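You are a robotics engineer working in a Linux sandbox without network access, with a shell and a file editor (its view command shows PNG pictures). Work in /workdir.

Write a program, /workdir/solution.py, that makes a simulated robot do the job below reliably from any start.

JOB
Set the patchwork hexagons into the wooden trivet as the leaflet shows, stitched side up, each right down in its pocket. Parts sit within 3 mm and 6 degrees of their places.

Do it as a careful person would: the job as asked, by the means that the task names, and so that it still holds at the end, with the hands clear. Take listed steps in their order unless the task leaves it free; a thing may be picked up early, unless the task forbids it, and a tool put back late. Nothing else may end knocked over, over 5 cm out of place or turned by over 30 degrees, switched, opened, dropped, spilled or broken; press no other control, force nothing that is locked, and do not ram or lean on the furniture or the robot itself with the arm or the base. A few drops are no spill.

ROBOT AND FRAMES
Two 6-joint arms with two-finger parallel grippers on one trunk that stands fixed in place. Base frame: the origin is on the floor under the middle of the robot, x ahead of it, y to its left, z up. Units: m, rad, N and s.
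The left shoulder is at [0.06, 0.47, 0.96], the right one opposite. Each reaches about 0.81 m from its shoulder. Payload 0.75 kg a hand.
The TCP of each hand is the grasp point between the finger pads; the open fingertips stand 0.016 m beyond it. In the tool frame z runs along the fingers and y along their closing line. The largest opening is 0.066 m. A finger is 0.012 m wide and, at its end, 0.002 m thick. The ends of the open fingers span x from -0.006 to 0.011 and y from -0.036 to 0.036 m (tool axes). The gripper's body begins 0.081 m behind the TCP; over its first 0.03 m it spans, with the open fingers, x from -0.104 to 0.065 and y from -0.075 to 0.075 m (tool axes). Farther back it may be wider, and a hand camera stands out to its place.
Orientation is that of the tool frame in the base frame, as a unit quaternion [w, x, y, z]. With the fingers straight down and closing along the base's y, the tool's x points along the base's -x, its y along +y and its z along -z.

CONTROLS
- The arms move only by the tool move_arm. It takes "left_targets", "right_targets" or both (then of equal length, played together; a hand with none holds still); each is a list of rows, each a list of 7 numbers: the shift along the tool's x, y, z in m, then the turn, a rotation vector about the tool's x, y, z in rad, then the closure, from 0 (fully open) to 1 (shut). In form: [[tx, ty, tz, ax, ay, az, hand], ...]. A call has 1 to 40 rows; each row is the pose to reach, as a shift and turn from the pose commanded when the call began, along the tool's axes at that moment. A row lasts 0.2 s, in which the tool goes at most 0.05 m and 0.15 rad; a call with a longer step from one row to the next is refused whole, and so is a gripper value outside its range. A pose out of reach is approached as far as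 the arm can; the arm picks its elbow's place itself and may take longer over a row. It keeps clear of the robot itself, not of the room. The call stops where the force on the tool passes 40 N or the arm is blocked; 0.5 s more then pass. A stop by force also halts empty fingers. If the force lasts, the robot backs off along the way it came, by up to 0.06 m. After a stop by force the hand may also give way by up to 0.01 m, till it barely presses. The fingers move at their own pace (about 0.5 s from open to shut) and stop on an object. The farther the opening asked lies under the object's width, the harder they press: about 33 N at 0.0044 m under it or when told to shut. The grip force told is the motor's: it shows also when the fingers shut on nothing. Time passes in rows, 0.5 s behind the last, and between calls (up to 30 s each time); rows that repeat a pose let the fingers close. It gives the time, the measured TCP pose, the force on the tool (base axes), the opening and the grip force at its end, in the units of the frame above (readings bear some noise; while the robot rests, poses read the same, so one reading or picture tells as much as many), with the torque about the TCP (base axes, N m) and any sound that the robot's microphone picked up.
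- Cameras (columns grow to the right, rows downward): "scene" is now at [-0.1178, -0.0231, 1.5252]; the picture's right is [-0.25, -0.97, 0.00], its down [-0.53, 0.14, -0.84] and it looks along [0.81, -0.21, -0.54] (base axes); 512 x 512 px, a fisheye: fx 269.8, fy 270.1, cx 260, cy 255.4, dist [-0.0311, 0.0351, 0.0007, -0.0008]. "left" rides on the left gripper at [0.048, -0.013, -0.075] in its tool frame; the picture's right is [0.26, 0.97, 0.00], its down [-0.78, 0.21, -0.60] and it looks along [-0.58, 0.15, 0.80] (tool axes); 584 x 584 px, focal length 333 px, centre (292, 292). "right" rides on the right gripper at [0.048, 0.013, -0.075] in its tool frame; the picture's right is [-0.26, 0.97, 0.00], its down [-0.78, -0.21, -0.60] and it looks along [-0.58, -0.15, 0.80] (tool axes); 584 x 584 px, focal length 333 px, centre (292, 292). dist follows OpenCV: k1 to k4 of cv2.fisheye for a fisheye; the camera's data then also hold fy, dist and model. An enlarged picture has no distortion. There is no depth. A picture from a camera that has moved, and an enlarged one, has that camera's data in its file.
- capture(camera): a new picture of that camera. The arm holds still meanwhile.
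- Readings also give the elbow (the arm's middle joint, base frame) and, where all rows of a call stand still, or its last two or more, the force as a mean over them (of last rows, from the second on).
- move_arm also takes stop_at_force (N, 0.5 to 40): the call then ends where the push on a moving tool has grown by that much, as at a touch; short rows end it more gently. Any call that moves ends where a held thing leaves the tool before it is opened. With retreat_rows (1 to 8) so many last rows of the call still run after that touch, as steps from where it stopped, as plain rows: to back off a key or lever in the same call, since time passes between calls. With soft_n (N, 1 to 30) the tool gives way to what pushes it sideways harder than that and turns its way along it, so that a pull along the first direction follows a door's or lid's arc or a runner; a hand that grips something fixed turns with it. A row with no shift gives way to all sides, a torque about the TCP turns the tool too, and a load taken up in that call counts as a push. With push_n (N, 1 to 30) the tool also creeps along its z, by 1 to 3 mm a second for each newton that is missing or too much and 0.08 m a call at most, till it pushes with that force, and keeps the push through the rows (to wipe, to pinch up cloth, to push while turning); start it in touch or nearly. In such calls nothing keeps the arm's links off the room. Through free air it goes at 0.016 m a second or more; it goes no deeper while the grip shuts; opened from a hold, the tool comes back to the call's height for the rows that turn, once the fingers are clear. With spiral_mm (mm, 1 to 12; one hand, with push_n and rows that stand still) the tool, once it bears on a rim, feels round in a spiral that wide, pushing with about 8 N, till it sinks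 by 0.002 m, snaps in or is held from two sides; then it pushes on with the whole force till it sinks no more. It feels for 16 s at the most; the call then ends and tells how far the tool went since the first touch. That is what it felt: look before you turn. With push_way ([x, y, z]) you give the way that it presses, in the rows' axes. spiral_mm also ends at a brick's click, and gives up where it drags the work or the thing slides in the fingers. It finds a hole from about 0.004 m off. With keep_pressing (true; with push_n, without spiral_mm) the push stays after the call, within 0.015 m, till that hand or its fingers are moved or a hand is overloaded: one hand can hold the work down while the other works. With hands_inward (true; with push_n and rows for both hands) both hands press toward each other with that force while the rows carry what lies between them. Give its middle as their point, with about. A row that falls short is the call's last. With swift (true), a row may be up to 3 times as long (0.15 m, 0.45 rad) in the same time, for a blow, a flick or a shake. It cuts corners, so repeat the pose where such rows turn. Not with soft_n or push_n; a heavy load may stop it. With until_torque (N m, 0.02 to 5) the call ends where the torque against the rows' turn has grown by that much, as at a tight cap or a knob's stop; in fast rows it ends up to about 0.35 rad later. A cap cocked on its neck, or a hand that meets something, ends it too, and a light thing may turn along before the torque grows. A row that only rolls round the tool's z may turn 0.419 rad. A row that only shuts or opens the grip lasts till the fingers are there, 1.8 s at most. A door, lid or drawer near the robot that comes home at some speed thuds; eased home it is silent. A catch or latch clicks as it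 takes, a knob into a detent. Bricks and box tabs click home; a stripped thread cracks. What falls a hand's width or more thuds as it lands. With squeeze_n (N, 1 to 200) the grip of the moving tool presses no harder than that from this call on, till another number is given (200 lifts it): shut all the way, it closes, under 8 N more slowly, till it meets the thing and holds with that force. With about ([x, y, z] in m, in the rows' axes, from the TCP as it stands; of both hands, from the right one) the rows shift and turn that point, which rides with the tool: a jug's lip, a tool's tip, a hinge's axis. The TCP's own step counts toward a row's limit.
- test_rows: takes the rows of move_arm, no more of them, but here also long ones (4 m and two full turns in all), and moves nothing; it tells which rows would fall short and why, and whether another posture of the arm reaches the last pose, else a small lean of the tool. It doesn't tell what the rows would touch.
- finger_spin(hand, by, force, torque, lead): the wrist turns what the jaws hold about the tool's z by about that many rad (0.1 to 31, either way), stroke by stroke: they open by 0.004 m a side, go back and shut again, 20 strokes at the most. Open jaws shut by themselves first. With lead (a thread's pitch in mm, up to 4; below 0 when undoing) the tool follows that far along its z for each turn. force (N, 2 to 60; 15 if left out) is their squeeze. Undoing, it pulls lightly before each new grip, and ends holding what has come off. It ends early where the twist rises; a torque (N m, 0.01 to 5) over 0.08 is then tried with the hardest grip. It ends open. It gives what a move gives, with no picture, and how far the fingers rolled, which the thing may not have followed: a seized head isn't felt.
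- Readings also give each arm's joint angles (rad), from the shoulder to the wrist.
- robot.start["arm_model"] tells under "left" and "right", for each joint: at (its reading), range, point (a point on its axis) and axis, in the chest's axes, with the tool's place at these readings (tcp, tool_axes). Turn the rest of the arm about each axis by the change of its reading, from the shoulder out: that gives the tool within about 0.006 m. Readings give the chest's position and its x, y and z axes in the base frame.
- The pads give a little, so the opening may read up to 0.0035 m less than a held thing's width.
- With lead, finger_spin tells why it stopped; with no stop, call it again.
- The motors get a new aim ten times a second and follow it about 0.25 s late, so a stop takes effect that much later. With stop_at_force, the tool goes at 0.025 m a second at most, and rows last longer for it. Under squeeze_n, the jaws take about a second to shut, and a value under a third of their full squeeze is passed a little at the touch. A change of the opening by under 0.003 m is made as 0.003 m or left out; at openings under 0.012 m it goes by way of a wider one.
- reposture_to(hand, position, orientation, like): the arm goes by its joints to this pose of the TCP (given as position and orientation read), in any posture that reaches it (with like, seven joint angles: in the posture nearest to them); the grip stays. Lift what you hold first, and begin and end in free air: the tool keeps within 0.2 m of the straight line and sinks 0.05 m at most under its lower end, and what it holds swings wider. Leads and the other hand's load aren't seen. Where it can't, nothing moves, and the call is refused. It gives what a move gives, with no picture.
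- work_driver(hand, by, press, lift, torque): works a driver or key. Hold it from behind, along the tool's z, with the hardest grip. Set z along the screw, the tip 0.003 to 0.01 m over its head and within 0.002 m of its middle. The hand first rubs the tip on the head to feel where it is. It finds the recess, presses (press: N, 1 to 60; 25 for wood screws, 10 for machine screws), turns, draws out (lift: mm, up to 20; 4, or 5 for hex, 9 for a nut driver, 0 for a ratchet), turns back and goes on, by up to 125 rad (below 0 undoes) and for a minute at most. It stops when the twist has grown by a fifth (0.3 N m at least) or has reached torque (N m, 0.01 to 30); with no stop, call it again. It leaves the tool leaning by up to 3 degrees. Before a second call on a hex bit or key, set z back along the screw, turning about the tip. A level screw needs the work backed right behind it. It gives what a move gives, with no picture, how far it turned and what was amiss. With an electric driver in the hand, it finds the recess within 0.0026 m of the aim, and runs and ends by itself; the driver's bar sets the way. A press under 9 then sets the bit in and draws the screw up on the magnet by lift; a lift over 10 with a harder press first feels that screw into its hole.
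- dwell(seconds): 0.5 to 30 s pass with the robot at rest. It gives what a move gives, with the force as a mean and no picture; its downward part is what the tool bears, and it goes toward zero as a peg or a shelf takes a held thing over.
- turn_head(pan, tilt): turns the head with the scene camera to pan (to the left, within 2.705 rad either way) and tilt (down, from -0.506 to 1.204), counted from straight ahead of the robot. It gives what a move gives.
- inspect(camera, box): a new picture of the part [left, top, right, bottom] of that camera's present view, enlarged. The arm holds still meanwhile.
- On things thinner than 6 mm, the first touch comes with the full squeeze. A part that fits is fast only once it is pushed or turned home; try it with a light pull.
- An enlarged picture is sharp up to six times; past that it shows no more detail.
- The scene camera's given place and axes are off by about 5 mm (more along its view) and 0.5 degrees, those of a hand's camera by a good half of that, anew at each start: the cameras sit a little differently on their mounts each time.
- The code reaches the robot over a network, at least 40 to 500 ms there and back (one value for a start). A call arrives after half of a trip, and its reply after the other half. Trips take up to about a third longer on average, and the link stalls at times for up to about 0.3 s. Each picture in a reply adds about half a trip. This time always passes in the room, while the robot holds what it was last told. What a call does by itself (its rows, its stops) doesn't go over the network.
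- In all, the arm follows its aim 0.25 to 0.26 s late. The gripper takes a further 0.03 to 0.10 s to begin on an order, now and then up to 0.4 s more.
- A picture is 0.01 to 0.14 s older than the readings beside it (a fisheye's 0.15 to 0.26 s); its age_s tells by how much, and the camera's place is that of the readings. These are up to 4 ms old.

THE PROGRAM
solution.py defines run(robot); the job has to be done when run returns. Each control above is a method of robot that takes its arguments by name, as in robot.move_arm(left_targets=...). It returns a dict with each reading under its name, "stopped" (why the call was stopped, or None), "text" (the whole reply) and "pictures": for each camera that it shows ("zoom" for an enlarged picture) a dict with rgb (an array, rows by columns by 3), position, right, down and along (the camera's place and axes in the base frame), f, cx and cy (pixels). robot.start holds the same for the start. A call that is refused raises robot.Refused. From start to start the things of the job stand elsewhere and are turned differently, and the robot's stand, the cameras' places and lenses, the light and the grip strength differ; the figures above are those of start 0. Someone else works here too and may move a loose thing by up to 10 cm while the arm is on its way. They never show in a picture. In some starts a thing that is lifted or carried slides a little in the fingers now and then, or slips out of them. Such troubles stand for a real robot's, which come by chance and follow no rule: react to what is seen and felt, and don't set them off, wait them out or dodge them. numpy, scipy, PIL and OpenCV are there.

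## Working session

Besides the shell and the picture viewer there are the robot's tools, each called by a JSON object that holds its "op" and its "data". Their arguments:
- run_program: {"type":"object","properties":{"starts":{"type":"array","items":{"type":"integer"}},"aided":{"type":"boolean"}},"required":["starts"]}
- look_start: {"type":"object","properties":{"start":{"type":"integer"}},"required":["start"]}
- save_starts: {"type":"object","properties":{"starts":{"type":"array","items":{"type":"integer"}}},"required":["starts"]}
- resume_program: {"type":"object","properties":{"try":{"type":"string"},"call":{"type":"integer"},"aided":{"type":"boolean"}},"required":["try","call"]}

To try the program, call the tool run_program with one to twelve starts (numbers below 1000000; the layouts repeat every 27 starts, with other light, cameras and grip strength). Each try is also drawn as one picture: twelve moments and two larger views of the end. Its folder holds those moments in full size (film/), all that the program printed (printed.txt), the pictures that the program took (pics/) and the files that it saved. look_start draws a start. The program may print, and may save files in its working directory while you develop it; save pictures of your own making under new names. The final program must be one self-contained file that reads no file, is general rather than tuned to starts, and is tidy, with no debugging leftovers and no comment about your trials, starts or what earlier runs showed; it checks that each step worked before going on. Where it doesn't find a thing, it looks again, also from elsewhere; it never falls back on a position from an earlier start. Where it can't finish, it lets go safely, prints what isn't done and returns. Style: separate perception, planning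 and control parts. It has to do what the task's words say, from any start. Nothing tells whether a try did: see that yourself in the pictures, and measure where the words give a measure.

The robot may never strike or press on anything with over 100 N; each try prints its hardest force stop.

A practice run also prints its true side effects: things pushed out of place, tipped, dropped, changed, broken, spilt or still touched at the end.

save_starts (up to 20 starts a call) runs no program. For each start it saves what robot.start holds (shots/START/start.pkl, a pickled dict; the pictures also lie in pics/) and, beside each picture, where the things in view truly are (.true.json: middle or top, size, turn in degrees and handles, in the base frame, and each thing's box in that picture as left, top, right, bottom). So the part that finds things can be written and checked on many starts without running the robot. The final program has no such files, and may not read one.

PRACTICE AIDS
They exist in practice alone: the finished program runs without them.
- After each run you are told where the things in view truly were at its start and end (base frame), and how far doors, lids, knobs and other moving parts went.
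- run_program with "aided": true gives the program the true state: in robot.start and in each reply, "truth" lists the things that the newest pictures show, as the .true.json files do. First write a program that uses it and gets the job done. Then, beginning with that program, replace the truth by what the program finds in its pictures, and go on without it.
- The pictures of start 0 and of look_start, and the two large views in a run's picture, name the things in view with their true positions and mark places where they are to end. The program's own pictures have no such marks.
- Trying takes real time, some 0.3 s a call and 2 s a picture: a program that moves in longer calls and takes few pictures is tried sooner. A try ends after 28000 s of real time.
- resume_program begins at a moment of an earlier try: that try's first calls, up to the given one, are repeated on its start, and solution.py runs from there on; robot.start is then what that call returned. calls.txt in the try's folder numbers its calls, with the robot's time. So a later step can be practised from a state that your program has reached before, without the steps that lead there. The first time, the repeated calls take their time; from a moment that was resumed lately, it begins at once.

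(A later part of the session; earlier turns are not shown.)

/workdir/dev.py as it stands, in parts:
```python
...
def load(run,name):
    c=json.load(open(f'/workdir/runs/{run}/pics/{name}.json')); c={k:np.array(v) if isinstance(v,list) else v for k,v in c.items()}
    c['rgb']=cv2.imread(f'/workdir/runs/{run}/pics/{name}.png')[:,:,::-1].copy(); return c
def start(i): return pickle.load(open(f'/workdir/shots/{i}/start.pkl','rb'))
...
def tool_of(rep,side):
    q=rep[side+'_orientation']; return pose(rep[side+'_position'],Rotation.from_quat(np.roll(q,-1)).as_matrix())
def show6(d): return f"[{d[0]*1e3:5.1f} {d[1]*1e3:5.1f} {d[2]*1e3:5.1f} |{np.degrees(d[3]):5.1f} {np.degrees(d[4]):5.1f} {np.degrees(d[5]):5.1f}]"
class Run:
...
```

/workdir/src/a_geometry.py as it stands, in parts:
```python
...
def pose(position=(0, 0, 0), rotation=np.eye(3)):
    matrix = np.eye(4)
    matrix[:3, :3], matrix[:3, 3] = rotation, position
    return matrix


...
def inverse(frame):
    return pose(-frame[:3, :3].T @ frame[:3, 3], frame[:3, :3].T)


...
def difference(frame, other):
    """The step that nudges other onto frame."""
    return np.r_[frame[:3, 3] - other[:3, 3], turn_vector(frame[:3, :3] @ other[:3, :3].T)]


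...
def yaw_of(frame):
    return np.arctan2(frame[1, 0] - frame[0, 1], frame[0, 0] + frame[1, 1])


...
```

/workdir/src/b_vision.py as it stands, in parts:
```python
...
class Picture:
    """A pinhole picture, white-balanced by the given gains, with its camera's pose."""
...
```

```bash
cd /workdir; cat src/f_job.py; cat build.py; cat src/devhead.py 2>/dev/null || cat devhead.py
```

```text
# ======================================================================================================
# The job
# ======================================================================================================

MOST_MOVES = 60
HOVER, STANDOFF, ENTRY = 0.036, 0.0115, 0.002         # heights of a held hexagon over its seat
TABLE_MIDDLE = np.array([0.52, 0.03, BOARD_Z])


def miss_of(piece, goal):
    """How a hexagon lies off its goal: the step in the goal's axes."""
    return difference(inverse(spun_like(goal, piece)) @ piece, pose())


def sits(fit, goal, tolerance):
    miss = miss_of(fit.pose, goal)
    return fit.score > 0.12 and np.linalg.norm(miss[:2]) < tolerance and abs(miss[5]) < 0.07


class Job:
    def __init__(self, robot):
        self.arms = {side: Arm(robot, side) for side in ("left", "right")}
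        self.head = Head(robot)
        self.planner = Planner({side: arm.chain for side, arm in self.arms.items()})
        self.filled = []                              # pockets whose hexagons have been seen to sit
        self.pressed = []                             # a pocket for each time that its hexagon was pressed down
        self.misses = []                              # places where a hand's camera found no hexagon after all
        self.world = None

    def run(self):
        for arm in self.arms.values():
            arm.park()
        for _ in range(MOST_MOVES):
            move = self.plan()
            if move is None:
                break
            move = self.approach(move)
            if move is not None and self.take(move):
                self.deliver(move)
            self.clear_hands()
        left = [COLOUR_OF[pocket] for pocket in COLOUR_OF if pocket not in self.filled]
        print("Not done. Hexagons not set: " + ", ".join(left) if left else "Done: all hexagons sit in their pockets.")

    def step(self):
        """The colour of the leaflet's present step, and its empty pockets."""
        colour = next(COLOUR_OF[pocket] for pocket in COLOUR_OF if pocket not in self.filled)
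        return colour, [pocket for pocket in COLOUR_OF if COLOUR_OF[pocket] == colour and pocket not in self.filled]

    def clear_hands(self):
        for arm in self.arms.values():
            if not arm.parked:
                if arm.tool[2, 3] < TRIVET_Z + 0.045 or arm.closure > 0:
                    arm.go(raised(arm.tool, 0.04), opening=FULL_OPENING, touching=True)
                arm.park()

    # -- Looking from afar -----------------------------------------------------------------------------

    def views(self):
        """Pictures of the table: the usual one, then closer ones from elsewhere."""
        for pan, aside, half_width in ((0.07, 0, 0.56), (0.4, 0.2, 0.4), (-0.3, -0.2, 0.4), (0.07, 0, 0.8)):
            self.head.turn_to(pan, 0.8)
            yield self.head.look(TABLE_MIDDLE + [0, aside, 0], half_width)

    def survey(self, picture):
        fit = find_trivet(picture, self.filled, self.world and self.world.trivet)
        if fit.score < 0.2:
            return False
        if self.filled and all(arm.parked for arm in self.arms.values()):
            self.check_pattern(fit.pose)
        decoys = [place for place in self.misses if sum(distance(place, other) < 0.02 for other in self.misses) > 1]
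        self.world = World(picture, fit.pose, self.filled, decoys)
        debug("survey", tv=fit.pose[:2, 3], yaw=np.degrees(yaw_of(fit.pose)).round(1), q=fit.score, p=" ".join(f"{p.colour[0]}{p.score:.2f}{'' if p.level else '~'}" for p in self.world.pieces), spots=len(self.world.spots), _d=[(p.colour, p.pose, p.level) for p in self.world.pieces])
        return True

    def plan(self):
        """The next move; None if the pattern is complete, or if no view shows a way on."""
        for picture in self.views():
            if self.survey(picture):
                if len(self.filled) == len(COLOUR_OF):
                    break
                colour, pockets = self.step()
                pieces = [piece for piece in self.world.pieces if piece.colour == colour]
                pieces = [piece for piece in pieces if self.world.on_trivet(piece)] or pieces
                move = self.planner.next_move(self.world, pieces, pockets) if pieces else None
                if move is not None:
                    return move
        return None

    def check_pattern(self, place):
        """Look closely at the trivet from the head, and count a pocket as empty again if its hexagon doesn't sit."""
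        picture = self.head.look(place[:3, 3], 0.17)
        trivet = fit_model(picture, trivet_model(picture, self.filled), place, [0.02] * 3 + [0.01, 0.01, 0.1], 0.006).pose
        fits = {pocket: fit_seated(picture, trivet, pocket, self.filled) for pocket in self.filled}
        debug("check", worst=max(distance(fit.pose, seat(trivet, pocket)) for pocket, fit in fits.items()) * 1e3, low=min(fit.score for fit in fits.values()), _d={p: (miss_of(f.pose, seat(trivet, p)), f.score) for p, f in fits.items()})
        self.filled = [pocket for pocket, fit in fits.items()
                       if sits(fit, seat(trivet, pocket), 0.003 if pocket in self.pressed else 0.0018)]
        debug("UNSEAT" if len(fits) > len(self.filled) else "pre0", pockets=[p for p in fits if p not in self.filled])

    # -- Looking from close by -------------------------------------------------------------------------

    def find_trivet_by(self, arm, view, piece):
        """The trivet as the arm finds it in this view, in which the hexagon at piece may cover some of it."""
        picture, hidden = view
        fit = seek_trivet(picture, self.filled, nudged(self.world.trivet, arm.chain.sight),
                          lambda points: hidden(points) | behind_pieces(points, picture.eye, [piece], 0.001))
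        if fit is None:
            debug("NOTRIVET")
            return None
        arm.chain.sight = difference(fit.pose, self.world.trivet)
        return fit.pose

    def find_piece_by(self, arm, piece, guess):
        """A look at a loose hexagon: the view, and the hexagon's pose as the arm finds it or None."""
        view = picture, hidden = arm.look()
        seats = [seat(nudged(self.world.trivet, arm.chain.sight), pocket) for pocket in self.filled]
        fit = seek_piece(picture, piece.colour, guess, hidden, seats, piece.level and distance(guess, piece.pose) < 0.03)
        if fit is None:
            debug("NOPIECE")
            return view, None
        debug("piece", d=show6(difference(spun_like(fit.pose, guess), guess)), sc=fit.score, st=fit.share("stitch"), _d=(picture.pose, fit.pose, piece.colour))
        return view, spun_like(fit.pose, guess)

    def look_at_held(self, arm, move):
        """Measure the hold anew. Returns the view and the hexagon's pose."""
        view = picture, _ = arm.look()
        guess = arm.tool @ inverse(move.hold)
        fit = fit_piece(picture, move.piece.colour, guess, 0.004)
        if fit.score < 0.4:
            fit = max(fit, fit_piece(picture, move.piece.colour, guess, 0.012), key=lambda fit: fit.score)
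        piece = spun_like(fit.pose, guess)
        move.hold = inverse(piece) @ arm.tool
        debug("held", slip=show6(difference(inverse(guess) @ piece, pose())), sc=fit.score, st=fit.share("stitch"), heel=(carry(move.hold, FINGER_HEEL) * 1e3).round(1), _d=(picture.pose, piece, move.piece.colour))
        return view, piece

    def confirm(self, arm, pocket, near):
        """Draw the open hand up from a pocket at about this pose, and count it as filled if its hexagon is seen to sit."""
        arm.go(raised(arm.tool, 0.02), raised(arm.tool, 0.04), opening=FULL_OPENING, touching=True)
        view = picture, hidden = arm.look()
        trivet = self.find_trivet_by(arm, view, near)
        if trivet is not None:
            fit = fit_seated(picture, trivet, pocket, self.filled, hidden)
            debug("SEATED" if sits(fit, seat(trivet, pocket), 0.0016) else "ASKEW", pocket=pocket, miss=show6(miss_of(fit.pose, seat(trivet, pocket))), sc=fit.score, _d=(picture.pose, fit.pose, COLOUR_OF[pocket], trivet, list(self.filled)))
            if sits(fit, seat(trivet, pocket), 0.0016):
                self.filled.append(pocket)

    # -- Taking ----------------------------------------------------------------------------------------

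    def approach(self, move):
        """Bring a hand over the hexagon and look. One that isn't lying level is planned anew from that look.

        Returns the move with its source as the arm finds it, or None if there is nothing to take.
        """
        piece = move.piece
        for again in (True, True, False):
            arm = self.arms[move.side]
            debug("PLAN", side=move.side, lean=np.degrees(np.arccos(-move.hold[2, 2])), pocket=move.pocket, cost=move.cost, at=move.source[:3, 3], col=piece.colour)
            guess = pose(arm.chain.sight[:3]) @ move.source
            arm.swing(raised(arm.chain.eased(guess, move.hold, TAKE_EASES) @ move.hold, 0.055))
            view, source = self.find_piece_by(arm, piece, guess)
            if source is None:
                self.misses.append(piece.pose)
                return None
            trivet = self.find_trivet_by(arm, view, source) if self.world.on_trivet(piece) else None
            if trivet is not None and self.press_if_nearly_in(arm, move, source, trivet):
                return None
            if again and not piece.level:
                piece.pose = nudged(source, -arm.chain.sight)
                if trivet is None:
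                    piece.pose[2, 3] = move.source[2, 3]
                better = self.planner.next_move(self.world, [piece], self.step()[1])
                if better is None:
                    return None
                if better.side != move.side:
                    arm.park()
                if better.side != move.side or abs(yaw_of(inverse(better.source) @ source)) > SIXTH / 2:
                    move = better
                    continue
                move = better
            move.source = source
            return move

    def take(self, move):
        """Grip the hexagon, anew while the fingers sit too high or too low on it, and lift it."""
        arm, planned = self.arms[move.side], move.hold
        if not self.close_in(arm, move):
            return False
        for again in (True, True, False):
            if not self.straddle(arm, move, planned):
                return False
            arm.set_fingers(0)
            if not arm.holds_piece():
                arm.set_fingers(FULL_OPENING)
                return False
            move.hold = inverse(move.source) @ arm.tool
            _, move.source = self.look_at_held(arm, move)
            _, along, depth = carry(move.hold, FINGER_HEEL) - carry(planned, FINGER_HEEL)
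            if not again or abs(depth) < 0.002 and abs(along) < 0.0035 or self.world.on_trivet(move.piece):
                break
            debug("REGRIP")
            arm.set_fingers(FULL_OPENING)
            arm.go(raised(arm.tool, 0.012), touching=True)
        rise = max(TRIVET_Z + PIECE_HEIGHT - POCKET_DEPTH + HOVER - move.piece.pose[2, 3], HOVER)
        arm.go(raised(arm.tool, rise), touching=True)
        return arm.holds_piece()

    def close_in(self, arm, move):
        """Bring the open fingers just over the hexagon, looking till it is where they expect it."""
        for _ in range(3):
            aim = arm.chain.eased(move.source, move.hold, TAKE_EASES)
            if not arm.go(shifted(aim, 0, 0, 0.03) @ move.hold, shifted(aim, 0, 0, 0.017) @ move.hold):
                return False
            _, source = self.find_piece_by(arm, move.piece, move.source)
            if source is None:
                return False
            change, move.source = difference(source, move.source), source
            if np.linalg.norm(change[:3]) < 0.009 and np.linalg.norm(change[3:]) < 0.15:
                return True
        return False

    def straddle(self, arm, move, hold):
        """Line the open fingers up over the hexagon and lower them beside it. False if they land on something."""
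        aim = arm.chain.eased(move.source, hold, TAKE_EASES)

        def offset():
            return carry(inverse(aim), carry(arm.tool, FINGER_HEEL)) - carry(hold, FINGER_HEEL)
        for _ in range(3):
            if abs(offset()[0]) < 0.003:
                break
            arm.go(shifted(aim, 0, 0, 0.013) @ hold)
        if abs(offset()[0]) > 0.005 or not (arm.go(shifted(aim, 0, 0, 0.005) @ hold) and arm.go(aim @ hold)):
            return False
        debug("straddle", off=(offset() * 1e3).round(1))
        return offset()[2] < 0.0045 or self.world.on_trivet(move.piece)

    # -- Setting ---------------------------------------------------------------------------------------

    def deliver(self, move):
        """Set the held hexagon where the move says. Where that can't be done, look from afar and think again."""
        arm = self.arms[move.side]
        lifted = arm.tool
        for _ in range(3):
            if move.pocket is None:
                return self.set_down(arm, move)
            if self.insert(arm, move) or not arm.holds_piece():
                return
            arm.go(raised(arm.tool, 0.03), raised(lifted, 0.01), touching=True)
            if not arm.holds_piece():
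                return
            any(map(self.survey, self.views()))
            better = self.planner.onward_move(self.world, move, arm.tool, self.step()[1])
            if better is None:
                break
            move = better
        move.goal = spun_like(move.piece.pose, move.source)
        self.set_down(arm, move)

    def set_down(self, arm, move):
        """Lay the held hexagon on the board, to be gripped anew."""
        if not arm.go(raised(nudged(move.goal, arm.chain.sight) @ move.hold, 0.05)) or not arm.holds_piece():
            return
        self.find_trivet_by(arm, *self.look_at_held(arm, move))
        target = arm.truly_toward(nudged(move.goal, arm.chain.sight) @ move.hold)
        arm.go(raised(target, 0.025), raised(target, 0.008))
        for depth in (0.005, 0.011, 0.017, 0.023):
            if not arm.go(raised(target, -depth), touching=True) or arm.tool[2, 3] > target[2, 3] - depth + 0.0035:
                break
        arm.set_fingers(FULL_OPENING)

    def insert(self, arm, move):
        """Steer the held hexagon into its pocket by the hand's camera and let go. Returns whether it was let go."""
        goal = spun_like(seat(nudged(self.world.trivet, arm.chain.sight), move.pocket), move.goal)
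        arm.go(raised(arm.chain.eased(goal, move.hold, POCKET_EASES) @ move.hold, HOVER))
        rubs = 0
        for _ in range(12):
            if not arm.holds_piece():
                return False
            view, piece = self.look_at_held(arm, move)
            trivet = self.find_trivet_by(arm, view, piece)
            if trivet is None:
                return False
            goal = spun_like(seat(trivet, move.pocket), piece)
            miss = miss_of(piece, goal)
            debug("set", miss=show6(miss), sight=show6(arm.chain.sight), _d=(view[0].pose, piece, move.piece.colour, trivet, list(self.filled)))
            aside, height = np.linalg.norm(miss[:2]), miss[2]
            if aside < 0.002 and height < 0.005 or rubs > 2 and aside < 0.003 and height < 0.009:
                arm.set_fingers(RELEASE_OPENING)
                self.confirm(arm, move.pocket, goal)
                return True
            tilted = inverse(goal) @ arm.chain.eased(goal, move.hold, POCKET_EASES)

            def tool_at(x, y, z):
                return arm.truly_toward(shifted(goal, x, y, z) @ tilted @ move.hold)
            if height > 0.018 or aside > 0.005:
                clear = max(min(height, 0.03), 0.024)
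                arm.go(tool_at(*miss[:2], max(height, clear)), tool_at(0, 0, clear), tool_at(0, 0, STANDOFF))
            elif aside > 0.003 or np.linalg.norm(difference(piece, goal @ tilted)[3:]) > 0.07:
                arm.go(tool_at(*miss[:2], max(height, STANDOFF)), tool_at(0, 0, STANDOFF))
            else:
                radius = 0.0015 + 0.0005 * min(rubs, 2)
                circle = [tool_at(radius * np.cos(angle), radius * np.sin(angle), ENTRY) for angle in np.arange(7) * SIXTH + rubs]
                descent = [tool_at(0, 0, z) for z in (0.01, 0.009, 0.006, ENTRY)]
                arm.follow(descent + circle + descent[-1:], touching=True)
                rubs += 1
        return False

    def press_if_nearly_in(self, arm, move, piece, trivet):
        """Rub a hexagon that lies nearly in its pocket home with the fingertips. Returns whether that was tried."""
        pocket = min(self.step()[1], key=lambda pocket: distance(seat(trivet, pocket), piece))
        goal = spun_like(seat(trivet, pocket), piece)
        miss = miss_of(piece, goal)
        if np.linalg.norm(miss[:2]) > 0.008 or miss[2] > 0.01 or abs(miss[5]) > 0.25 or self.pressed.count(pocket) > 2:
            return False
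        debug("PRESS", pocket=pocket, miss=show6(miss))
        self.pressed.append(pocket)
        touch = pose(-carry(move.hold, FINGER_HEEL)) @ move.hold
        touch = inverse(goal) @ arm.chain.eased(goal, touch, TAKE_EASES) @ touch

        def tool_at(x, y, z, yaw=0.0):
            return arm.truly_toward(goal @ level_pose(x, y, z, yaw) @ touch)
        down = [tool_at(*miss[:2], z, miss[5]) for z in (0.015, 0.008, 0.002, -0.004)]
        circle = [tool_at(0.003 * np.cos(angle), 0.003 * np.sin(angle), -0.004) for angle in np.arange(10) * 0.7]
        home = [tool_at(0, 0, -0.004)] * 2
        arm.go(down[0], opening=PRESS_OPENING)
        arm.follow(down[1:] + home + circle + home, touching=True)
        self.confirm(arm, pocket, goal)
        return True


def run(robot):
    Job(robot).run()
import glob,re,sys
final='final' in sys.argv
job=[a for a in sys.argv[1:] if a.endswith('.py')]
files=sorted(glob.glob('/workdir/src/[a-e]_*.py'))+(job or sorted(glob.glob('/workdir/src/[f-z]_*.py')))
s=''.join(open(f).read() for f in files)
if final: s=re.sub(r'(?m)^ *debug\(.*\n','',s)
else: s+='\n\n'+open('/workdir/devhead.py').read()
compile(s,'solution.py','exec'); open('/workdir/solution.py','w').write(s); print(len(s.splitlines()),'lines')
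import pickle, time
np.set_printoptions(suppress=True, linewidth=200, precision=3)
DEBUG, SHOTS, T0, COST = [], [0], time.time(), {}
def show6(d): return f"[{d[0]*1e3:5.1f} {d[1]*1e3:5.1f} {d[2]*1e3:5.1f} |{np.degrees(d[3]):5.1f} {np.degrees(d[4]):5.1f} {np.degrees(d[5]):5.1f}]"
def debug(tag, **items):
    DEBUG.append((SHOTS[0], tag, items))
    if tag[:3] != "pre": print(f"#{SHOTS[0]} {tag}", *(f"{k}={round(float(v), 4) if isinstance(v, float) else v}" for k, v in items.items() if k[0] != "_"))
class Spy:
    def __init__(self, robot): self._r, self.start, self.Refused, self.calls, self.truth = robot, robot.start, robot.Refused, 0, robot.start.get("truth")
    def __getattr__(self, name):
        def call(**kw):
            t0 = time.time(); reply = getattr(self._r, name)(**kw); self.calls += 1; COST.setdefault(name, []).append(time.time() - t0)
            SHOTS[0] += len(reply.get("pictures") or {})
            for k in reply:
                if "sound" in k or "left the" in k: debug("SOUND", what=f"{k} {reply[k]}", call=self.calls)
            DEBUG.append((SHOTS[0], "call", dict(name=name, kw=kw, n=self.calls, reply={k: v for k, v in reply.items() if k != "pictures"})))
            return reply
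        return call
_run = run
def run(robot):
    try:
        _run(Spy(robot))
    finally:
        pickle.dump(DEBUG, open("debug.pkl", "wb"))
        print({k: (len(v), round(sum(v))) for k, v in COST.items()})
        print("real", round(time.time() - T0), "cpu", round(time.process_time()), "pictures", SHOTS[0])
    print("\n" * 3000)
```

```bash
cd /workdir; ls; ls runs | tail -30; cat dev.py; cat lg.sh; cat ov.py; ls runs/011_start1; tail -30 runs/011_start1/printed.txt | cut -c1-250
```

```text
an1.py
base.py
build.py
ck.py
dev.py
devhead.py
exp1.py
fl.py
geo1.py
geo2.py
lag1.py
lg.sh
lv.py
mont.py
my
ov.py
pics
pk.py
pk2.py
runs
sh.py
sh2.py
sh3.py
shots
solution.py
src
src_v1
start0
stat1.py
t1.py
t2.py
t3.py
t4.py
t5.py
t6.py
t7.py
t8.py
t9.py
003_start0
004_start0
005_start0
006_start5
007_start7
008_start1
008_start2
008_start3
009_start2
010_start0
010_start15
010_start2
011_start1
011_start10
011_start12
011_start15
011_start17
011_start19
011_start2
011_start23
011_start24
011_start4
011_start5
011_start8
import glob, json, pickle, sys, time
def debug(*a,**k): pass
for _f in sorted(glob.glob('/workdir/src/[a-y]_*.py')): exec(compile(open(_f).read(),_f,'exec'))
np.set_printoptions(suppress=True,linewidth=200,precision=4)
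def load(run,name):
    c=json.load(open(f'/workdir/runs/{run}/pics/{name}.json')); c={k:np.array(v) if isinstance(v,list) else v for k,v in c.items()}
    c['rgb']=cv2.imread(f'/workdir/runs/{run}/pics/{name}.png')[:,:,::-1].copy(); return c
def start(i): return pickle.load(open(f'/workdir/shots/{i}/start.pkl','rb'))
def truth(i):
    th={}
    for c in ['scene','left','right']:
        for t in json.load(open(f'/workdir/shots/{i}/pics/000_{c}.true.json'))['things']: th[(t['name'],tuple(t['centre']))]=t
    return list(th.values())
def draw(pic,lines,k=1,im=None,col=(0,255,0)):
    if im is None: im=cv2.resize(pic.raw[:,:,::-1].astype(np.uint8),None,fx=k,fy=k,interpolation=cv2.INTER_CUBIC)
    for l in lines:
        for u in pic.project(l[0]): cv2.circle(im,tuple((((u+0.5)*k-0.5)*16).round().astype(int)),14,col if l[3]!='stitch' else (255,0,255),-1,cv2.LINE_AA,4)
    return im
def tool_of(rep,side):
    q=rep[side+'_orientation']; return pose(rep[side+'_position'],Rotation.from_quat(np.roll(q,-1)).as_matrix())
def show6(d): return f"[{d[0]*1e3:5.1f} {d[1]*1e3:5.1f} {d[2]*1e3:5.1f} |{np.degrees(d[3]):5.1f} {np.degrees(d[4]):5.1f} {np.degrees(d[5]):5.1f}]"
class Run:
    def __init__(s,name):
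        s.name=name; s.D=pickle.load(open(f'/workdir/runs/{name}/debug.pkl','rb'))
        s.files=[f.split('/')[-1][:-4] for f in sorted(glob.glob(f'/workdir/runs/{name}/pics/*.png'),key=lambda f:int(f.split('/')[-1].split('_')[0])) if not f.split('/')[-1].startswith('000')]
        s.casts={}
    def pic(s,n,frame=None):
        p=Picture(load(s.name,s.files[n-1]))
        if frame is not None: p.pose=frame
        cam=s.files[n-1].split('_')[1]
        if cam not in s.casts:
            s.casts[cam]=ColourCast()
            for f in [f for f in s.files if f.endswith(cam)][:3]: s.casts[cam].gains(Picture(load(s.name,f)))
        p.balance(s.casts[cam].gains(p)); return p
    def find(s,*tags): return [(n,t,d) for n,t,d in s.D if t in tags]
def sheet(ims,cols,size,path='/workdir/my/a.png'):
    ims=[cv2.resize(i,(size,size),interpolation=cv2.INTER_AREA) for i in ims]
    while len(ims)%cols: ims.append(ims[0]*0)
    cv2.imwrite(path,np.vstack([np.hstack(ims[k:k+cols]) for k in range(0,len(ims),cols)]))
#!/bin/bash
# lg.sh RUN from to [exclude-pattern]
grep -v '^$' /workdir/runs/$1/printed.txt | awk -v a=$2 -v b=$3 '/^#/{n=substr($1,2)+0; if(n>=a&&n<=b) print}' | grep -v "${4:-tfit\|mount\| open }" | sed 's/  */ /g; s/side=//; s/miss=//; s/ stop=None//' | cut -c1-${W:-150}
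from dev import *
R=Run(sys.argv[1]); ims=[]; want=[int(a) for a in sys.argv[2:]]
for k in want:
    rec=[d for n,t,d in R.D if n==k and t in('piece','held','set','SEATED','ASKEW') and '_d' in d]
    if rec:
        d=rec[-1]['_d']; pic=R.pic(k,d[0]); im=draw(pic,piece_lines(pic,d[1],d[2]),2,col=(255,255,0))
        if len(d)>3: draw(pic,trivet_model(pic,d[4],lambda p:behind_pieces(p,pic.eye,[d[1]]))(d[3]),2,im)
    else: im=draw(R.pic(k),[],2)
    cv2.putText(im,str(k),(10,50),0,2,(0,0,255),3); ims.append(im)
sheet(ims,min(len(ims),2 if len(ims)<5 else 3),780 if len(ims)<5 else 540)
calls.txt
debug.pkl
film
film.png
pics
printed.txt
solution.py
  File "solution.py", line 1314, in run
    _run(Spy(robot))
    ~~~~^^^^^^^^^^^^
  File "solution.py", line 1290, in run
    Job(robot).run()
    ~~~~~~~~~~~~~~^^
  File "solution.py", line 997, in run
    move = self.approach(move)
  File "solution.py", line 1124, in approach
    if trivet is not None and self.press_if_nearly_in(arm, move, source, trivet):
                              ~~~~~~~~~~~~~~~~~~~~~~~^^^^^^^^^^^^^^^^^^^^^^^^^^^
  File "solution.py", line 1283, in press_if_nearly_in
    arm.go(down[0], opening=PRESS_OPENING)
    ~~~~~~^^^^^^^^^^^^^^^^^^^^^^^^^^^^^^^^
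  File "solution.py", line 904, in go
    return self.follow(path, opening, touching)
           ~~~~~~~~~~~^^^^^^^^^^^^^^^^^^^^^^^^^
  File "solution.py", line 886, in follow
    arrived = self.send(aims + [aims[-1], self.aims_for(joints)], opening)
  File "solution.py", line 868, in send
    reply = self.robot.move_arm(**{self.side + "_targets": rows}, squeeze_n=SQUEEZE)
  File "solution.py", line 1304, in call
    t0 = time.time(); reply = getattr(self._r, name)(**kw); self.calls += 1; COST.setdefault(name, []).append(time.time() - t0)
                              ~~~~~~~~~~~~~~~~~~~~~~^^^^^^
           ~~~~~~~~~~~~^^
Refused: row 4 steps farther than a row can; nothing moved
```

```bash
cd /workdir; export OMP_NUM_THREADS=1; cat > d1.py <<'E'
from dev import *
for run in ('011_start1','011_start5'):
    R=Run(run); st=int(run.split('start')[1]); S=start(st)
    for n,t,d in R.D[-8:]:
        if t=='call':
            r=d['reply']; print(n,t,d['name'],d['n'],{k:np.round(v,3) for k,v in r.items() if 'joint' in k}, {k:(np.round(v,3) if k in('like','position') else '') for k,v in d['kw'].items()})
        else: print(n,t,{k:v for k,v in d.items()})
    print(S['arm_model']['right']['range'])
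E
python d1.py | cut -c1-700
```

```text
118 call reposture_to 285 {'left_joint angles': array([-0.497, -0.34 ,  0.   ,  2.119,  0.002,  1.356,  0.003]), 'right_joint angles': array([0.546, 0.813, 0.   , 1.159, 0.236, 0.487, 2.953])} {'hand': '', 'position': array([ 0.619, -0.103,  0.868]), 'like': array([0.548, 0.804, 0.   , 1.139, 0.239, 0.483, 2.956]), 'orientation': ''}
118 swing {'side': 'r', 'stop': None, 't': 385.2}
119 call capture 286 {} {'camera': ''}
119 piece {'d': '[ -4.5  -4.4  -6.6 | -4.0  -8.4  -3.0]', 'sc': np.float64(0.8054248372975209), 'st': np.float64(0.9732827633393247), '_d': (array([[ 0.3704, -0.9252, -0.0819,  0.6159],
       [-0.8922, -0.379 ,  0.2459, -0.1357],
       [-0.2585, -0.018 , -0.9658,  0.9436],
       [ 0.    ,  0.    ,  0.    ,  1.    ]]), array([[ 0.511 ,  0.8478, -0.1416,  0.6216],
       [-0.8487,  0.5238,  0.0736, -0.1016],
       [ 0.1366,  0.0826,  0.9872,  0.7794],
       [ 0.    ,  0.    ,  0.    ,  1.    ]]), 'blue')}
119 tfit {'sc': np.float64(0.6968152284310098), 'fl': '0.53/64', 'wo': '0.98/110', 'ye': '0.55/68', 'st': '0.64/120', 're': '0.72/64', 'pi': '0.71/58', 'bl': '0.58/54'}
119 PRESS {'pocket': (1, -1), 'miss': '[ -0.7   0.6   3.0 |  4.3  -9.7   3.5]'}
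119 pre0 {'_d': array([0.5411, 0.813 , 1.1612, 0.2447, 0.486 , 2.9432])}
119 pre {'_d': {'aim': array([ 0.5801,  0.8763,  1.1924,  0.0236,  0.3433, -3.0513]), 'want': array([ 0.5746,  0.8851,  1.2024,  0.028 ,  0.3424, -3.1274]), 'way': array([ 1.,  1.,  1., -1., -1., -1.]), 'bias': array([[ 0.0009, -0.0029, -0.0032,  0.0014, -0.0064, -0.0047],
       [-0.0005, -0.0011,  0.0079, -0.0008, -0.0025, -0.0018]]), 'touching': False}}
[[-3.05433, 3.05433], [-1.81514, 1.22173], [0.0, 0.0], [0.03491, 3.10669], [-3.05433, 3.05433], [-1.8326, 2.19911], [-3.05433, 3.05433]]
41 survey {'tv': array([0.56  , 0.0501]), 'yaw': np.float64(-0.6), 'q': np.float64(0.6665845213402423), 'p': 'r1.26 p1.32 p1.16 b1.44 b1.39 b1.33 b1.10~ g1.35 g1.27 g1.23 g1.03~', 'spots': 107, '_d': [('red', array([[ 0.9995,  0.0311,  0.0043,  0.6739],
       [-0.0311,  0.9995,  0.0016, -0.1236],
       [-0.0043, -0.0017,  1.    ,  0.765 ],
       [ 0.    ,  0.    ,  0.    ,  1.    ]]), np.True_), ('pink', array([[ 0.9677, -0.2521, -0.0051,  0.5181],
       [ 0.2521,  0.9677, -0.0028,  0.2387],
       [ 0.0056,  0.0015,  1.    ,  0.7651],
       [ 0.    ,  0.    ,  0.    ,  1.    ]]), np.True_), ('pink', array([[ 0.9358, -0.3524, -0.0035,  0.6534],
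       [ 0.3524,  0.9358,  0.004 , -0.2319],
       [ 0.0019, -0.0049,  1.    ,  0.765 ],
       [ 0.    ,  0.    ,  0.    ,  1.    ]]), np.True_), ('blue', array([[ 0.9883, -0.1527,  0.0064,  0.5181],
       [ 0.1527,  0.9883,  0.0012, -0.1342],
       [-0.0065, -0.0002,  1.    ,  0.765 ],
       [ 0.    ,  0.    ,  0.    ,  1.    ]]), np.True_), ('blue', array([[ 0.7039, -0.7103,  0.0036,  0.4361],
       [ 0.7103,  0.7039,  0.0033,  0.2394],
       [-0.0049,  0.0002,  1.    ,  0.765 ],
       [ 0.    ,  0.    ,  0.    ,  1.    ]]), np.True_), ('blue', array([[ 0.951 , -0.3091,  0.0054,  0.6433],
       [ 0.3091,  0.951 ,  0.0013,  0.3234],
       [-0.0055,  0.0004,  1.    ,  0.7649],
       [ 0.    ,  0.    ,  0.    ,  1.    ]]), np.True_), ('blue', array([[ 0.9687, -0.248 ,  0.0103,  0.3879],
       [ 0.248 ,  0.9688, -0.0033, -0.1301],
       [-0.0092,  0.0058,  0.9999,  0.7649],
       [ 0.    ,  0.    ,  0.    ,  1.    ]]), np.False_), ('green', array([[ 0.9819, -0.1891,  0.01  ,  0.6017],
       [ 0.1891,  0.9819,  0.0006, -0.1339],
       [-0.01  ,  0.0013,  0.9999,  0.7649],
       [ 0.    ,  0.    ,  0.    ,  1.    ]]), np.True_), ('green', array([[ 0.9931,  0.1172,  0.0079,  0.5597],
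       [-0.1172,  0.9931,  0.0018,  0.3246],
       [-0.0076, -0.0027,  1.    ,  0.7649],
       [ 0.    ,  0.    ,  0.    ,  1.    ]]), np.True_), ('green', array([[ 0.8987, -0.4385,  0.006 ,  0.4702],
       [ 0.4385,  0.8987,  0.0025,  0.3309],
       [-0.0065,  0.0004,  1.    ,  0.7649],
       [ 0.    ,  0.    ,  0.    ,  1.    ]]), np.True_), ('green', array([[ 0.8403, -0.5421,  0.0058,  0.4399],
       [ 0.5422,  0.8403, -0.0038, -0.3468],
       [-0.0028,  0.0063,  1.    ,  0.7649],
       [ 0.    ,  0.    ,  0.    ,  1.    ]]), np.False_)]}
41 PLAN {'side': 'right', 'lean': np.float64(40.00000000000001), 'pocket': None, 'cost': np.float64(2.518904955485656), 'at': array([ 0.6739, -0.1236,  0.765 ]), 'col': 'red'}
41 call reposture_to 94 {'left_joint angles': array([-0.499, -0.335,  0.   ,  2.115,  0.003,  1.358, -0.005]), 'right_joint angles': array([ 0.527,  0.96 ,  0.   ,  0.96 , -0.204,  0.536, -2.913])} {'hand': '', 'position': array([ 0.671, -0.136,  0.844]), 'like': array([ 0.529,  0.948,  0.   ,  0.944, -0.199,  0.525, -2.929]), 'orientation': ''}
41 swing {'side': 'r', 'stop': None, 't': 129.0}
42 call capture 95 {} {'camera': ''}
42 piece {'d': '[  0.9   0.7   0.8 | -2.8   0.2   2.4]', 'sc': np.float64(0.8575740562745227), 'st': np.float64(0.9229719179280381), '_d': (array([[ 0.2147, -0.9764,  0.0248,  0.6604],
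       [-0.9693, -0.2099,  0.1281, -0.1541],
       [-0.1199, -0.0516, -0.9914,  0.917 ],
       [ 0.    ,  0.    ,  0.    ,  1.    ]]), array([[ 0.5091,  0.8607,  0.0071,  0.6794],
       [-0.8597,  0.5082,  0.0512, -0.1334],
       [ 0.0404, -0.0322,  0.9987,  0.7594],
       [ 0.    ,  0.    ,  0.    ,  1.    ]]), 'red')}
42 pre0 {'_d': array([ 0.5218,  0.9581,  0.9646, -0.2011,  0.5305, -2.92  ])}
42 pre {'_d': {'aim': array([0.467 , 1.0503, 0.89  , 0.1668, 0.52  , 2.9048]), 'want': array([0.4712, 1.0646, 0.8907, 0.1662, 0.5316, 2.9091]), 'way': array([-1.,  1.,  1.,  1., -1., -1.]), 'bias': array([[-0.0009,  0.    , -0.0016,  0.0018,  0.0061,  0.0013],
       [-0.0009,  0.0036, -0.0013,  0.0025,  0.0008, -0.0032]]), 'touching': False}}
[[-3.05433, 3.05433], [-1.81514, 1.22173], [0.0, 0.0], [0.03491, 3.10669], [-3.05433, 3.05433], [-1.8326, 2.19911], [-3.05433, 3.05433]]
```

```bash
cd /workdir; export OMP_NUM_THREADS=1; cat > d1.py <<'E'
from dev import *
R=Run('011_start23')
for n,t,d in R.D[-14:]:
    if t=='call':
        r=d['reply']; print(n,t,d['name'],d['n'],{k:np.round(v,3) for k,v in r.items() if 'joint' in k or 'position' in k and 'chest' not in k})
E
python d1.py | cut -c1-400; tail -3 runs/011_start23/calls.txt | cut -c1-400; grep -n "PRESS\|ASKEW\|UNSEAT\|NOPIECE" runs/011_start23/printed.txt | cut -c1-160; grep -n "Refused" runs/011_start23/printed.txt
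```

```text
83 call reposture_to 206 {'left_position': array([0.442, 0.092, 0.853]), 'left_joint angles': array([ 0.951,  0.696,  0.   ,  1.293, -0.534,  1.11 , -1.51 ]), 'right_position': array([ 0.28, -0.59,  1.  ]), 'right_joint angles': array([-0.497, -0.335,  0.   ,  2.115,  0.   ,  1.361, -0.005])}
84 call capture 207 {}
84 call reposture_to 208 {'left_position': array([0.282, 0.591, 1.001]), 'left_joint angles': array([-0.496, -0.332,  0.   ,  2.112, -0.003,  1.356, -0.003]), 'right_position': array([ 0.28, -0.59,  1.  ]), 'right_joint angles': array([-0.497, -0.335,  0.   ,  2.115,  0.   ,  1.361, -0.005])}
84 call reposture_to 209 {'left_position': array([0.282, 0.59 , 1.001]), 'left_joint angles': array([-0.497, -0.332,  0.   ,  2.114, -0.002,  1.358, -0.003]), 'right_position': array([0.436, 0.072, 0.838]), 'right_joint angles': array([ 1.049,  0.883,  0.   ,  1.058, -0.476,  0.658, -2.332])}
85 call capture 210 {}
208 308.4 s reposture_to
209 311.0 s reposture_to
210 311.2 s capture
261:#71 UNSEAT pockets=[(-1.5, 0)]
267:#72 PRESS pocket=(-1.5, 0) miss=[ -0.5   0.9   4.0 |  3.9   8.7  -0.2]
275:#75 UNSEAT pockets=[(-1.5, 0)]
281:#76 PRESS pocket=(-1.5, 0) miss=[  0.7   1.0   3.9 | 10.2   0.6  -2.5]
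286:#77 ASKEW pocket=(-1.5, 0) miss=[  1.6   0.2   0.0 | -0.0  -0.0  -0.4] sc=0.4998
294:#80 PRESS pocket=(-1.5, 0) miss=[  0.7   0.9   3.7 | 10.0   0.6  -2.5]
299:#81 ASKEW pocket=(-1.5, 0) miss=[  1.6   0.1   0.0 | -0.0  -0.0  -0.7] sc=0.5165
310:#85 NOPIECE
3344:Refused: it found no way there; nothing moved
```

```bash
cd /workdir; export OMP_NUM_THREADS=1; ./lg.sh 011_start23 62 90; python ov.py 011_start23 68 69 72 77 84 85
```

```text
#62 held slip=[ -0.2 1.4 1.9 | -6.0 -4.1 0.8] sc=0.608 st=0.4582 heel=[ 0.1 0.1 -6.1]
#62 set [ 18.5 -34.6 24.2 |-11.8 -4.3 1.0] sight=[ 10.9 -10.5 -4.5 | 1.8 3.6 -4.2]
#62 move r n=8 err=[ 0.2 -0.7 1.1 | -0.1 0.1 -0.1] o=0.0451
#63 held slip=[ -0.2 0.2 0.8 | -2.7 -2.5 0.0] sc=0.5623 st=0.4082 heel=[ 0. 0.2 -6.9]
#63 set [ -2.9 2.3 16.5 | -0.1 -3.0 0.4] sight=[ 11.3 -12.7 -8.1 | 2.1 4.0 -4.6]
#63 move r n=3 err=[ -0.1 -2.1 -1.3 | -0.3 0.2 -0.1] o=0.0451
#64 held slip=[ 0.0 0.0 -0.1 | -0.3 0.5 -0.1] sc=0.6793 st=0.5501 heel=[ 0.1 0.2 -6.8]
#64 set [ 2.3 1.7 10.2 | -0.3 0.5 0.2] sight=[ 12.3 -12.9 -7.3 | 2.1 4.0 -4.9]
#64 move r n=12 err=[ -1.1 -0.0 3.3 | -0.1 0.2 0.0] o=0.0451
#65 held slip=[ 0.0 0.0 -0.0 | -0.3 0.2 0.1] sc=0.6611 st=0.5378 heel=[ 0.1 0.2 -6.7]
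#65 set [ -0.2 2.2 6.4 | -0.2 0.1 0.2] sight=[ 12.5 -13.1 -7.5 | 2.1 4.0 -4.9]
#65 move r n=12 err=[ 0.1 0.3 3.3 | 0.3 -0.4 0.1] o=0.0451
#66 held slip=[ 0.0 -0.0 0.0 | 0.2 -0.1 0.0] sc=0.7065 st=0.5555 heel=[ 0.1 0.2 -6.8]
#66 set [ -0.6 2.5 6.3 | 0.8 -0.0 0.6] sight=[ 12.9 -13.1 -7.7 | 2.1 4.0 -5.1]
#66 move r n=12 err=[ -1.2 2.1 3.9 | 0.2 -0.2 0.1] o=0.0451
#67 held slip=[ -0.0 -0.1 0.2 | 0.7 -0.8 -0.1] sc=0.5617 st=0.3269 heel=[ 0. 0.2 -7. ]
#67 set [ -1.3 3.1 6.7 | 1.1 -0.6 0.1] sight=[ 12.7 -12.5 -7.5 | 2.1 3.9 -5.0]
#67 move r n=3 err=[ -0.5 -0.8 -4.7 | -0.1 0.1 0.1] o=0.0451
#68 held slip=[ 0.0 0.1 -0.2 | -0.7 0.7 -0.0] sc=0.715 st=0.5611 heel=[ 0.1 0.2 -6.8]
#68 set [ 1.2 2.4 7.2 | -0.5 0.7 0.1] sight=[ 12.6 -12.3 -7.3 | 2.1 4.1 -5.0]
#68 move r n=4 err=[ -0.5 -0.5 0.1 | -0.0 0.1 -0.0] o=0.0659
#69 SEATED pocket=(-1.5, 0) [ 1.3 0.4 0.0 | 0.0 0.0 -1.5] sc=0.3927
#69 swing r t=248.7
#71 check worst=8.0216 low=0.2653
#71 UNSEAT pockets=[(-1.5, 0)]
#71 survey tv=[0.51 0.094] yaw=3.8 q=0.639 p=p1.45 p0.91~ b1.44 b1.39 b1.38 b1.33 g1.31 g1.24 g1.17 g1.13 spots=104
#71 PLAN left lean=28.0 pocket=(-1.5, 0) cost=0.0131 at=[0.438 0.091 0.782] col=pink
#71 swing l t=252.4
#72 piece d=[ 1.6 0.3 -0.7 | 7.0 -6.8 -12.6] sc=0.7507 st=0.5778
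#72 PRESS pocket=(-1.5, 0) [ -0.5 0.9 4.0 | 3.9 8.7 -0.2]
#72 move l n=5 err=[ 0.5 -0.1 -2.7 | 0.1 0.2 0.0] o=0.0198
#72 move l n=17 err=[ 5.3 -2.6 11.7 | -0.7 -1.1 0.2] o=0.0205
#72 move l n=4 err=[ 0.3 2.5 -1.2 | 0.3 0.2 0.6] o=0.0659
#73 SEATED pocket=(-1.5, 0) [ 1.3 -0.3 -0.0 | 0.0 -0.0 -2.6] sc=0.5603
#73 swing l t=267.1
#75 check worst=8.2787 low=0.2321
#75 UNSEAT pockets=[(-1.5, 0)]
#75 survey tv=[0.511 0.094] yaw=3.8 q=0.6298 p=p1.43 p0.86~ b1.44 b1.39 b1.37 b1.32 g1.31 g1.24 g1.16 g1.13 spots=105
#75 PLAN left lean=28.0 pocket=(-1.5, 0) cost=0.0208 at=[0.439 0.091 0.782] col=pink
#75 swing l t=270.8
#76 piece d=[ 0.3 -2.2 -0.9 | 5.8 -9.9 7.4] sc=0.7877 st=0.5671
#76 PRESS pocket=(-1.5, 0) [ 0.7 1.0 3.9 | 10.2 0.6 -2.5]
#76 move l n=4 err=[ -0.5 0.1 -0.9 | 0.2 0.1 0.4] o=0.0198
#76 move l n=17 err=[ 2.7 -2.0 9.7 | -0.6 -0.7 -0.1] o=0.0202
#76 move l n=4 err=[ -0.4 0.3 0.0 | 0.1 0.1 0.4] o=0.0656
#77 ASKEW pocket=(-1.5, 0) [ 1.6 0.2 0.0 | -0.0 -0.0 -0.4] sc=0.4998
#77 swing l t=284.6
#79 check worst=0.5379 low=0.42
#79 survey tv=[0.511 0.093] yaw=3.8 q=0.6224 p=p1.44 p0.93~ b1.44 b1.39 b1.38 b1.32 g1.31 g1.24 g1.18 g1.13 spots=104
#79 PLAN left lean=28.0 pocket=(1.5, 0) cost=0.013 at=[0.439 0.09 0.782] col=pink
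#79 swing l t=288.2
#80 piece d=[ -1.3 -3.6 -5.8 | 5.8 -9.6 6.6] sc=0.7574 st=0.5213
#80 PRESS pocket=(-1.5, 0) [ 0.7 0.9 3.7 | 10.0 0.6 -2.5]
#80 move l n=4 err=[ -0.6 0.1 -2.4 | 0.0 0.2 0.1] o=0.0195
#80 move l n=17 err=[ 1.2 -1.3 9.9 | -0.2 -0.5 0.1] o=0.0198
#80 move l n=4 err=[ -1.1 0.6 -1.3 | -0.2 0.1 0.0] o=0.0659
#81 ASKEW pocket=(-1.5, 0) [ 1.6 0.1 0.0 | -0.0 -0.0 -0.7] sc=0.5165
#81 swing l t=301.8
#83 check worst=0.5347 low=0.4159
#83 survey tv=[0.511 0.093] yaw=3.8 q=0.6236 p=p1.45 p0.89~ b1.45 b1.40 b1.38 b1.33 g1.29 g1.24 g1.18 g1.13 spots=104
#83 PLAN left lean=28.0 pocket=(1.5, 0) cost=0.0127 at=[0.439 0.09 0.782] col=pink
#83 swing l t=305.5
#84 piece d=[ -1.3 -3.1 -5.6 | 5.6 -9.4 7.9] sc=0.7706 st=0.5504
#84 swing l t=308.4
#84 PLAN right lean=28.0 pocket=(-1.5, 0) cost=0.01 at=[0.437 0.086 0.777] col=pink
#84 swing r t=311.0
#85 NOPIECE
```

View /workdir/my/a.png

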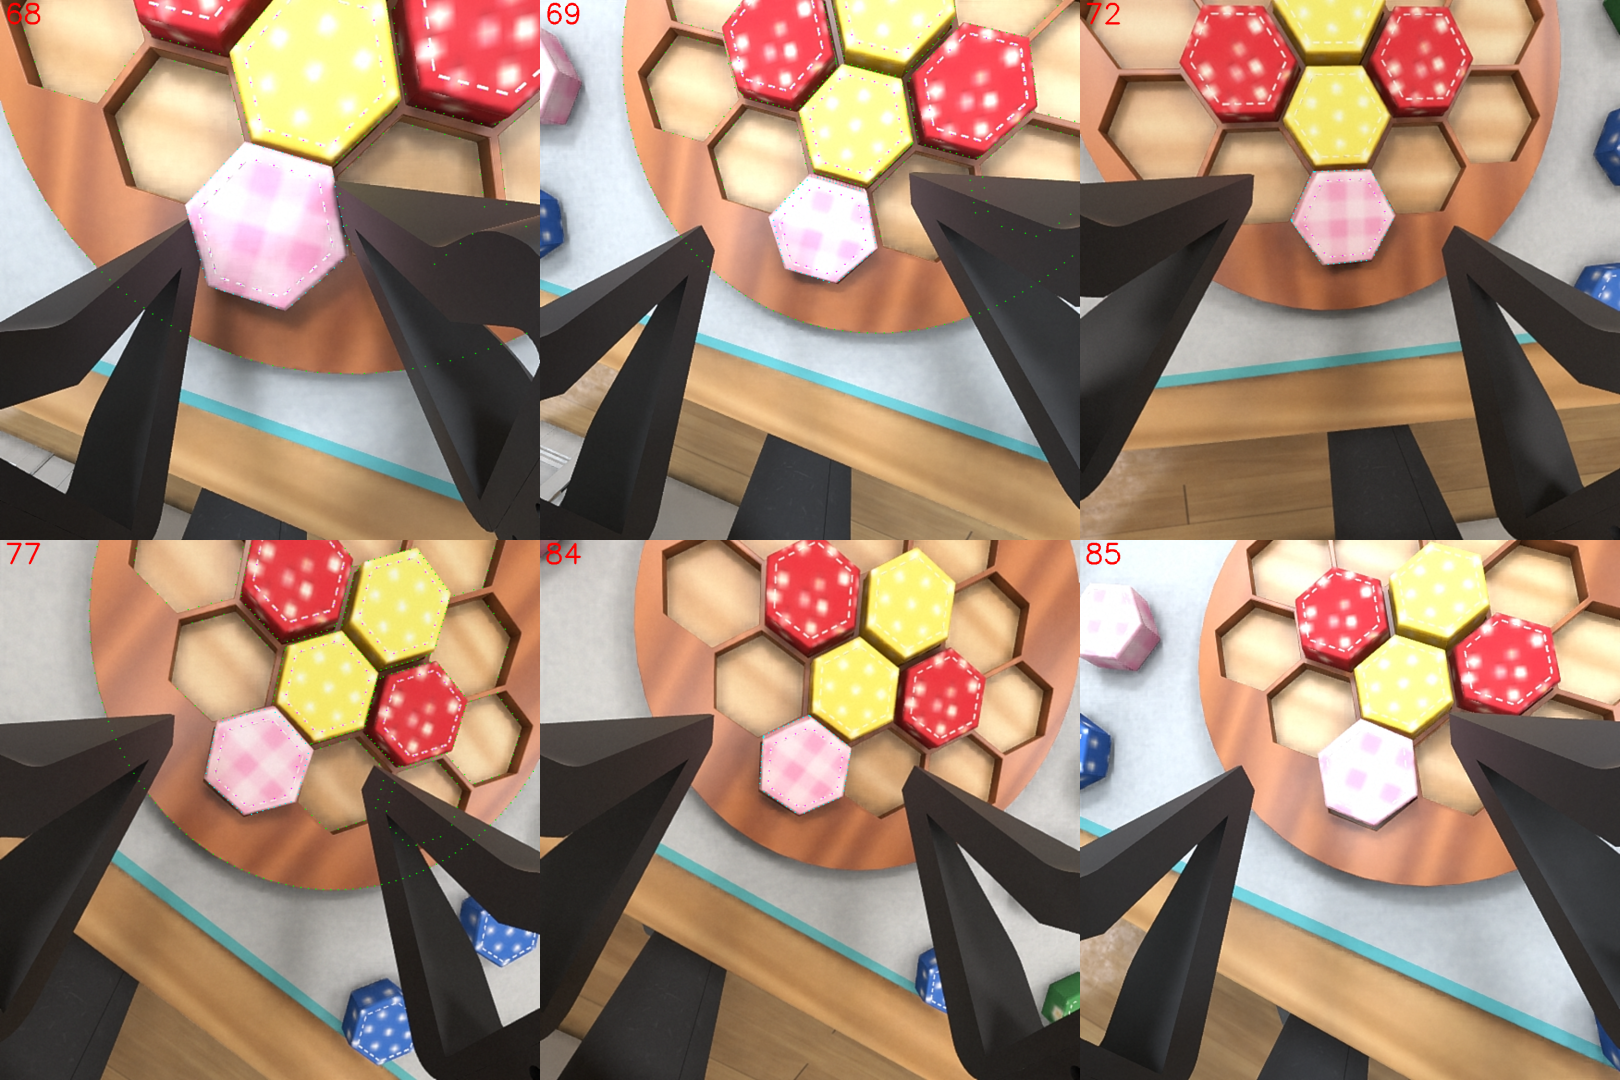

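```bash
cd /workdir; export OMP_NUM_THREADS=1; cat > d2.py <<'E'
from dev import *
run=sys.argv[1]; R=Run(run); a,b=int(sys.argv[2]),int(sys.argv[3])
S=start(int(run.split('start')[1]))
last=None
for n,t,d in R.D:
    if not a<=n<=b: continue
    if t=='move': last=d; print(n,'move err',d['err'])
    if t=='call' and d['name']=='move_arm':
        side=[k for k in d['kw'] if 'targets' in k][0].split('_')[0]; r=d['reply']; rt=tool_of(r,side)
        print(n,'  F',np.round(r[side+'_contact_force'],1),'t',r['t'])
    if t=='call' and d['name']=='capture' and last is not None:
        c=load(run,R.files[n-1]); side=d['kw']['camera']
        if side=='scene': continue
        g=inverse(tool_of(S,side))@Picture(S['pictures'][side]).pose
        pt=Picture(c).pose@inverse(g)
        print(n,'  pic-chain',show6(difference(pt,last['_d']['tool'])),' pic-read',show6(difference(pt,rt)), 'age',c.get('age_s'))
    if t=='set': 
        _,piece,_,tv,_=d['_d']; print(n,'set',d['miss'],'piece',np.round(piece[:3,3]*1e3,1),'tv',np.round(tv[:3,3]*1e3,1),round(np.degrees(yaw_of(tv)),2), 'pyaw',round(np.degrees(yaw_of(piece)),1))
E
python d2.py 011_start23 62 69
```

```text
62 set [ 18.5 -34.6  24.2 |-11.8  -4.3   1.0] piece [426.8  49.  799.5] tv [520.7  83.  760.5] -0.32 pyaw -58.9
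62   F [ 0.5 -0.8  1.2] t 225.7
62 move err [  0.2  -0.7   1.1 | -0.1   0.1  -0.1]
63   pic-chain [  1.9   0.9   0.1 |  0.1   0.0   0.1]  pic-read [  2.4   0.6   0.3 |  0.1  -0.1   0.0] age 0.123
63 set [ -2.9   2.3  16.5 | -0.1  -3.0   0.4] piece [448.4  84.2 788.6] tv [521.1  80.8 756.8] -0.71 pyaw -60.2
63   F [-1.1 -2.5 -0.7] t 227.9
63 move err [ -0.1  -2.1  -1.3 | -0.3   0.2  -0.1]
64   pic-chain [  2.1   1.2   0.7 |  0.1  -0.0   0.1]  pic-read [  2.0   0.8   0.4 |  0.1  -0.1   0.2] age 0.13
64 set [  2.3   1.7  10.2 | -0.3   0.5   0.2] piece [451.   79.8 782.9] tv [522.1  80.6 757.7] -0.99 pyaw -60.8
64   F [-3.9 -5.4  1.5] t 231.8
64 move err [ -1.1  -0.0   3.3 | -0.1   0.2   0.0]
65   pic-chain [  2.2   1.2   1.1 |  0.2  -0.0   0.1]  pic-read [  2.1   1.1   0.6 |  0.2  -0.1   0.1] age 0.125
65 set [ -0.2   2.2   6.4 | -0.2   0.1   0.2] piece [450.2  82.2 779. ] tv [522.3  80.4 757.5] -0.97 pyaw -60.8
65   F [1.3 3.7 3.9] t 235.6
65 move err [  0.1   0.3   3.3 |  0.3  -0.4   0.1]
66   pic-chain [  1.3   1.6   0.8 |  0.1   0.0   0.2]  pic-read [  2.0   0.7   0.2 |  0.2  -0.2   0.1] age 0.11
66 set [ -0.6   2.5   6.3 |  0.8  -0.0   0.6] piece [450.6  82.9 778.7] tv [522.7  80.4 757.2] -1.12 pyaw -60.5
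66   F [1.2 2.2 1.8] t 239.6
66 move err [ -1.2   2.1   3.9 |  0.2  -0.2   0.1]
67   pic-chain [  2.3   1.0   0.7 |  0.1   0.0   0.0]  pic-read [  2.1   1.1   0.6 |  0.1  -0.1   0.1] age 0.117
67 set [ -1.3   3.1   6.7 |  1.1  -0.6   0.1] piece [450.7  84.3 779.3] tv [522.6  81.  757.5] -1.09 pyaw -61.0
67   F [ 4.6  9.  -1.1] t 241.8
67 move err [ -0.5  -0.8  -4.7 | -0.1   0.1   0.1]
68   pic-chain [  2.0   1.1   0.8 |  0.1   0.0  -0.0]  pic-read [  1.7   1.1   0.3 |  0.0  -0.1   0.1] age 0.12
68 set [  1.2   2.4   7.2 | -0.5   0.7   0.1] piece [451.2  82.  779.9] tv [522.4  81.2 757.6] -1.07 pyaw -61.0
68   F [-2.5 -3.3  0.8] t 243.4
68   F [-0.4 -2.2 -0.1] t 245.5
68 move err [ -0.5  -0.5   0.1 | -0.0   0.1  -0.0]
69   pic-chain [  2.5   1.0   1.3 |  0.1  -0.1   0.1]  pic-read [  2.1   0.8   0.5 |  0.1   0.0   0.1] age 0.109
```

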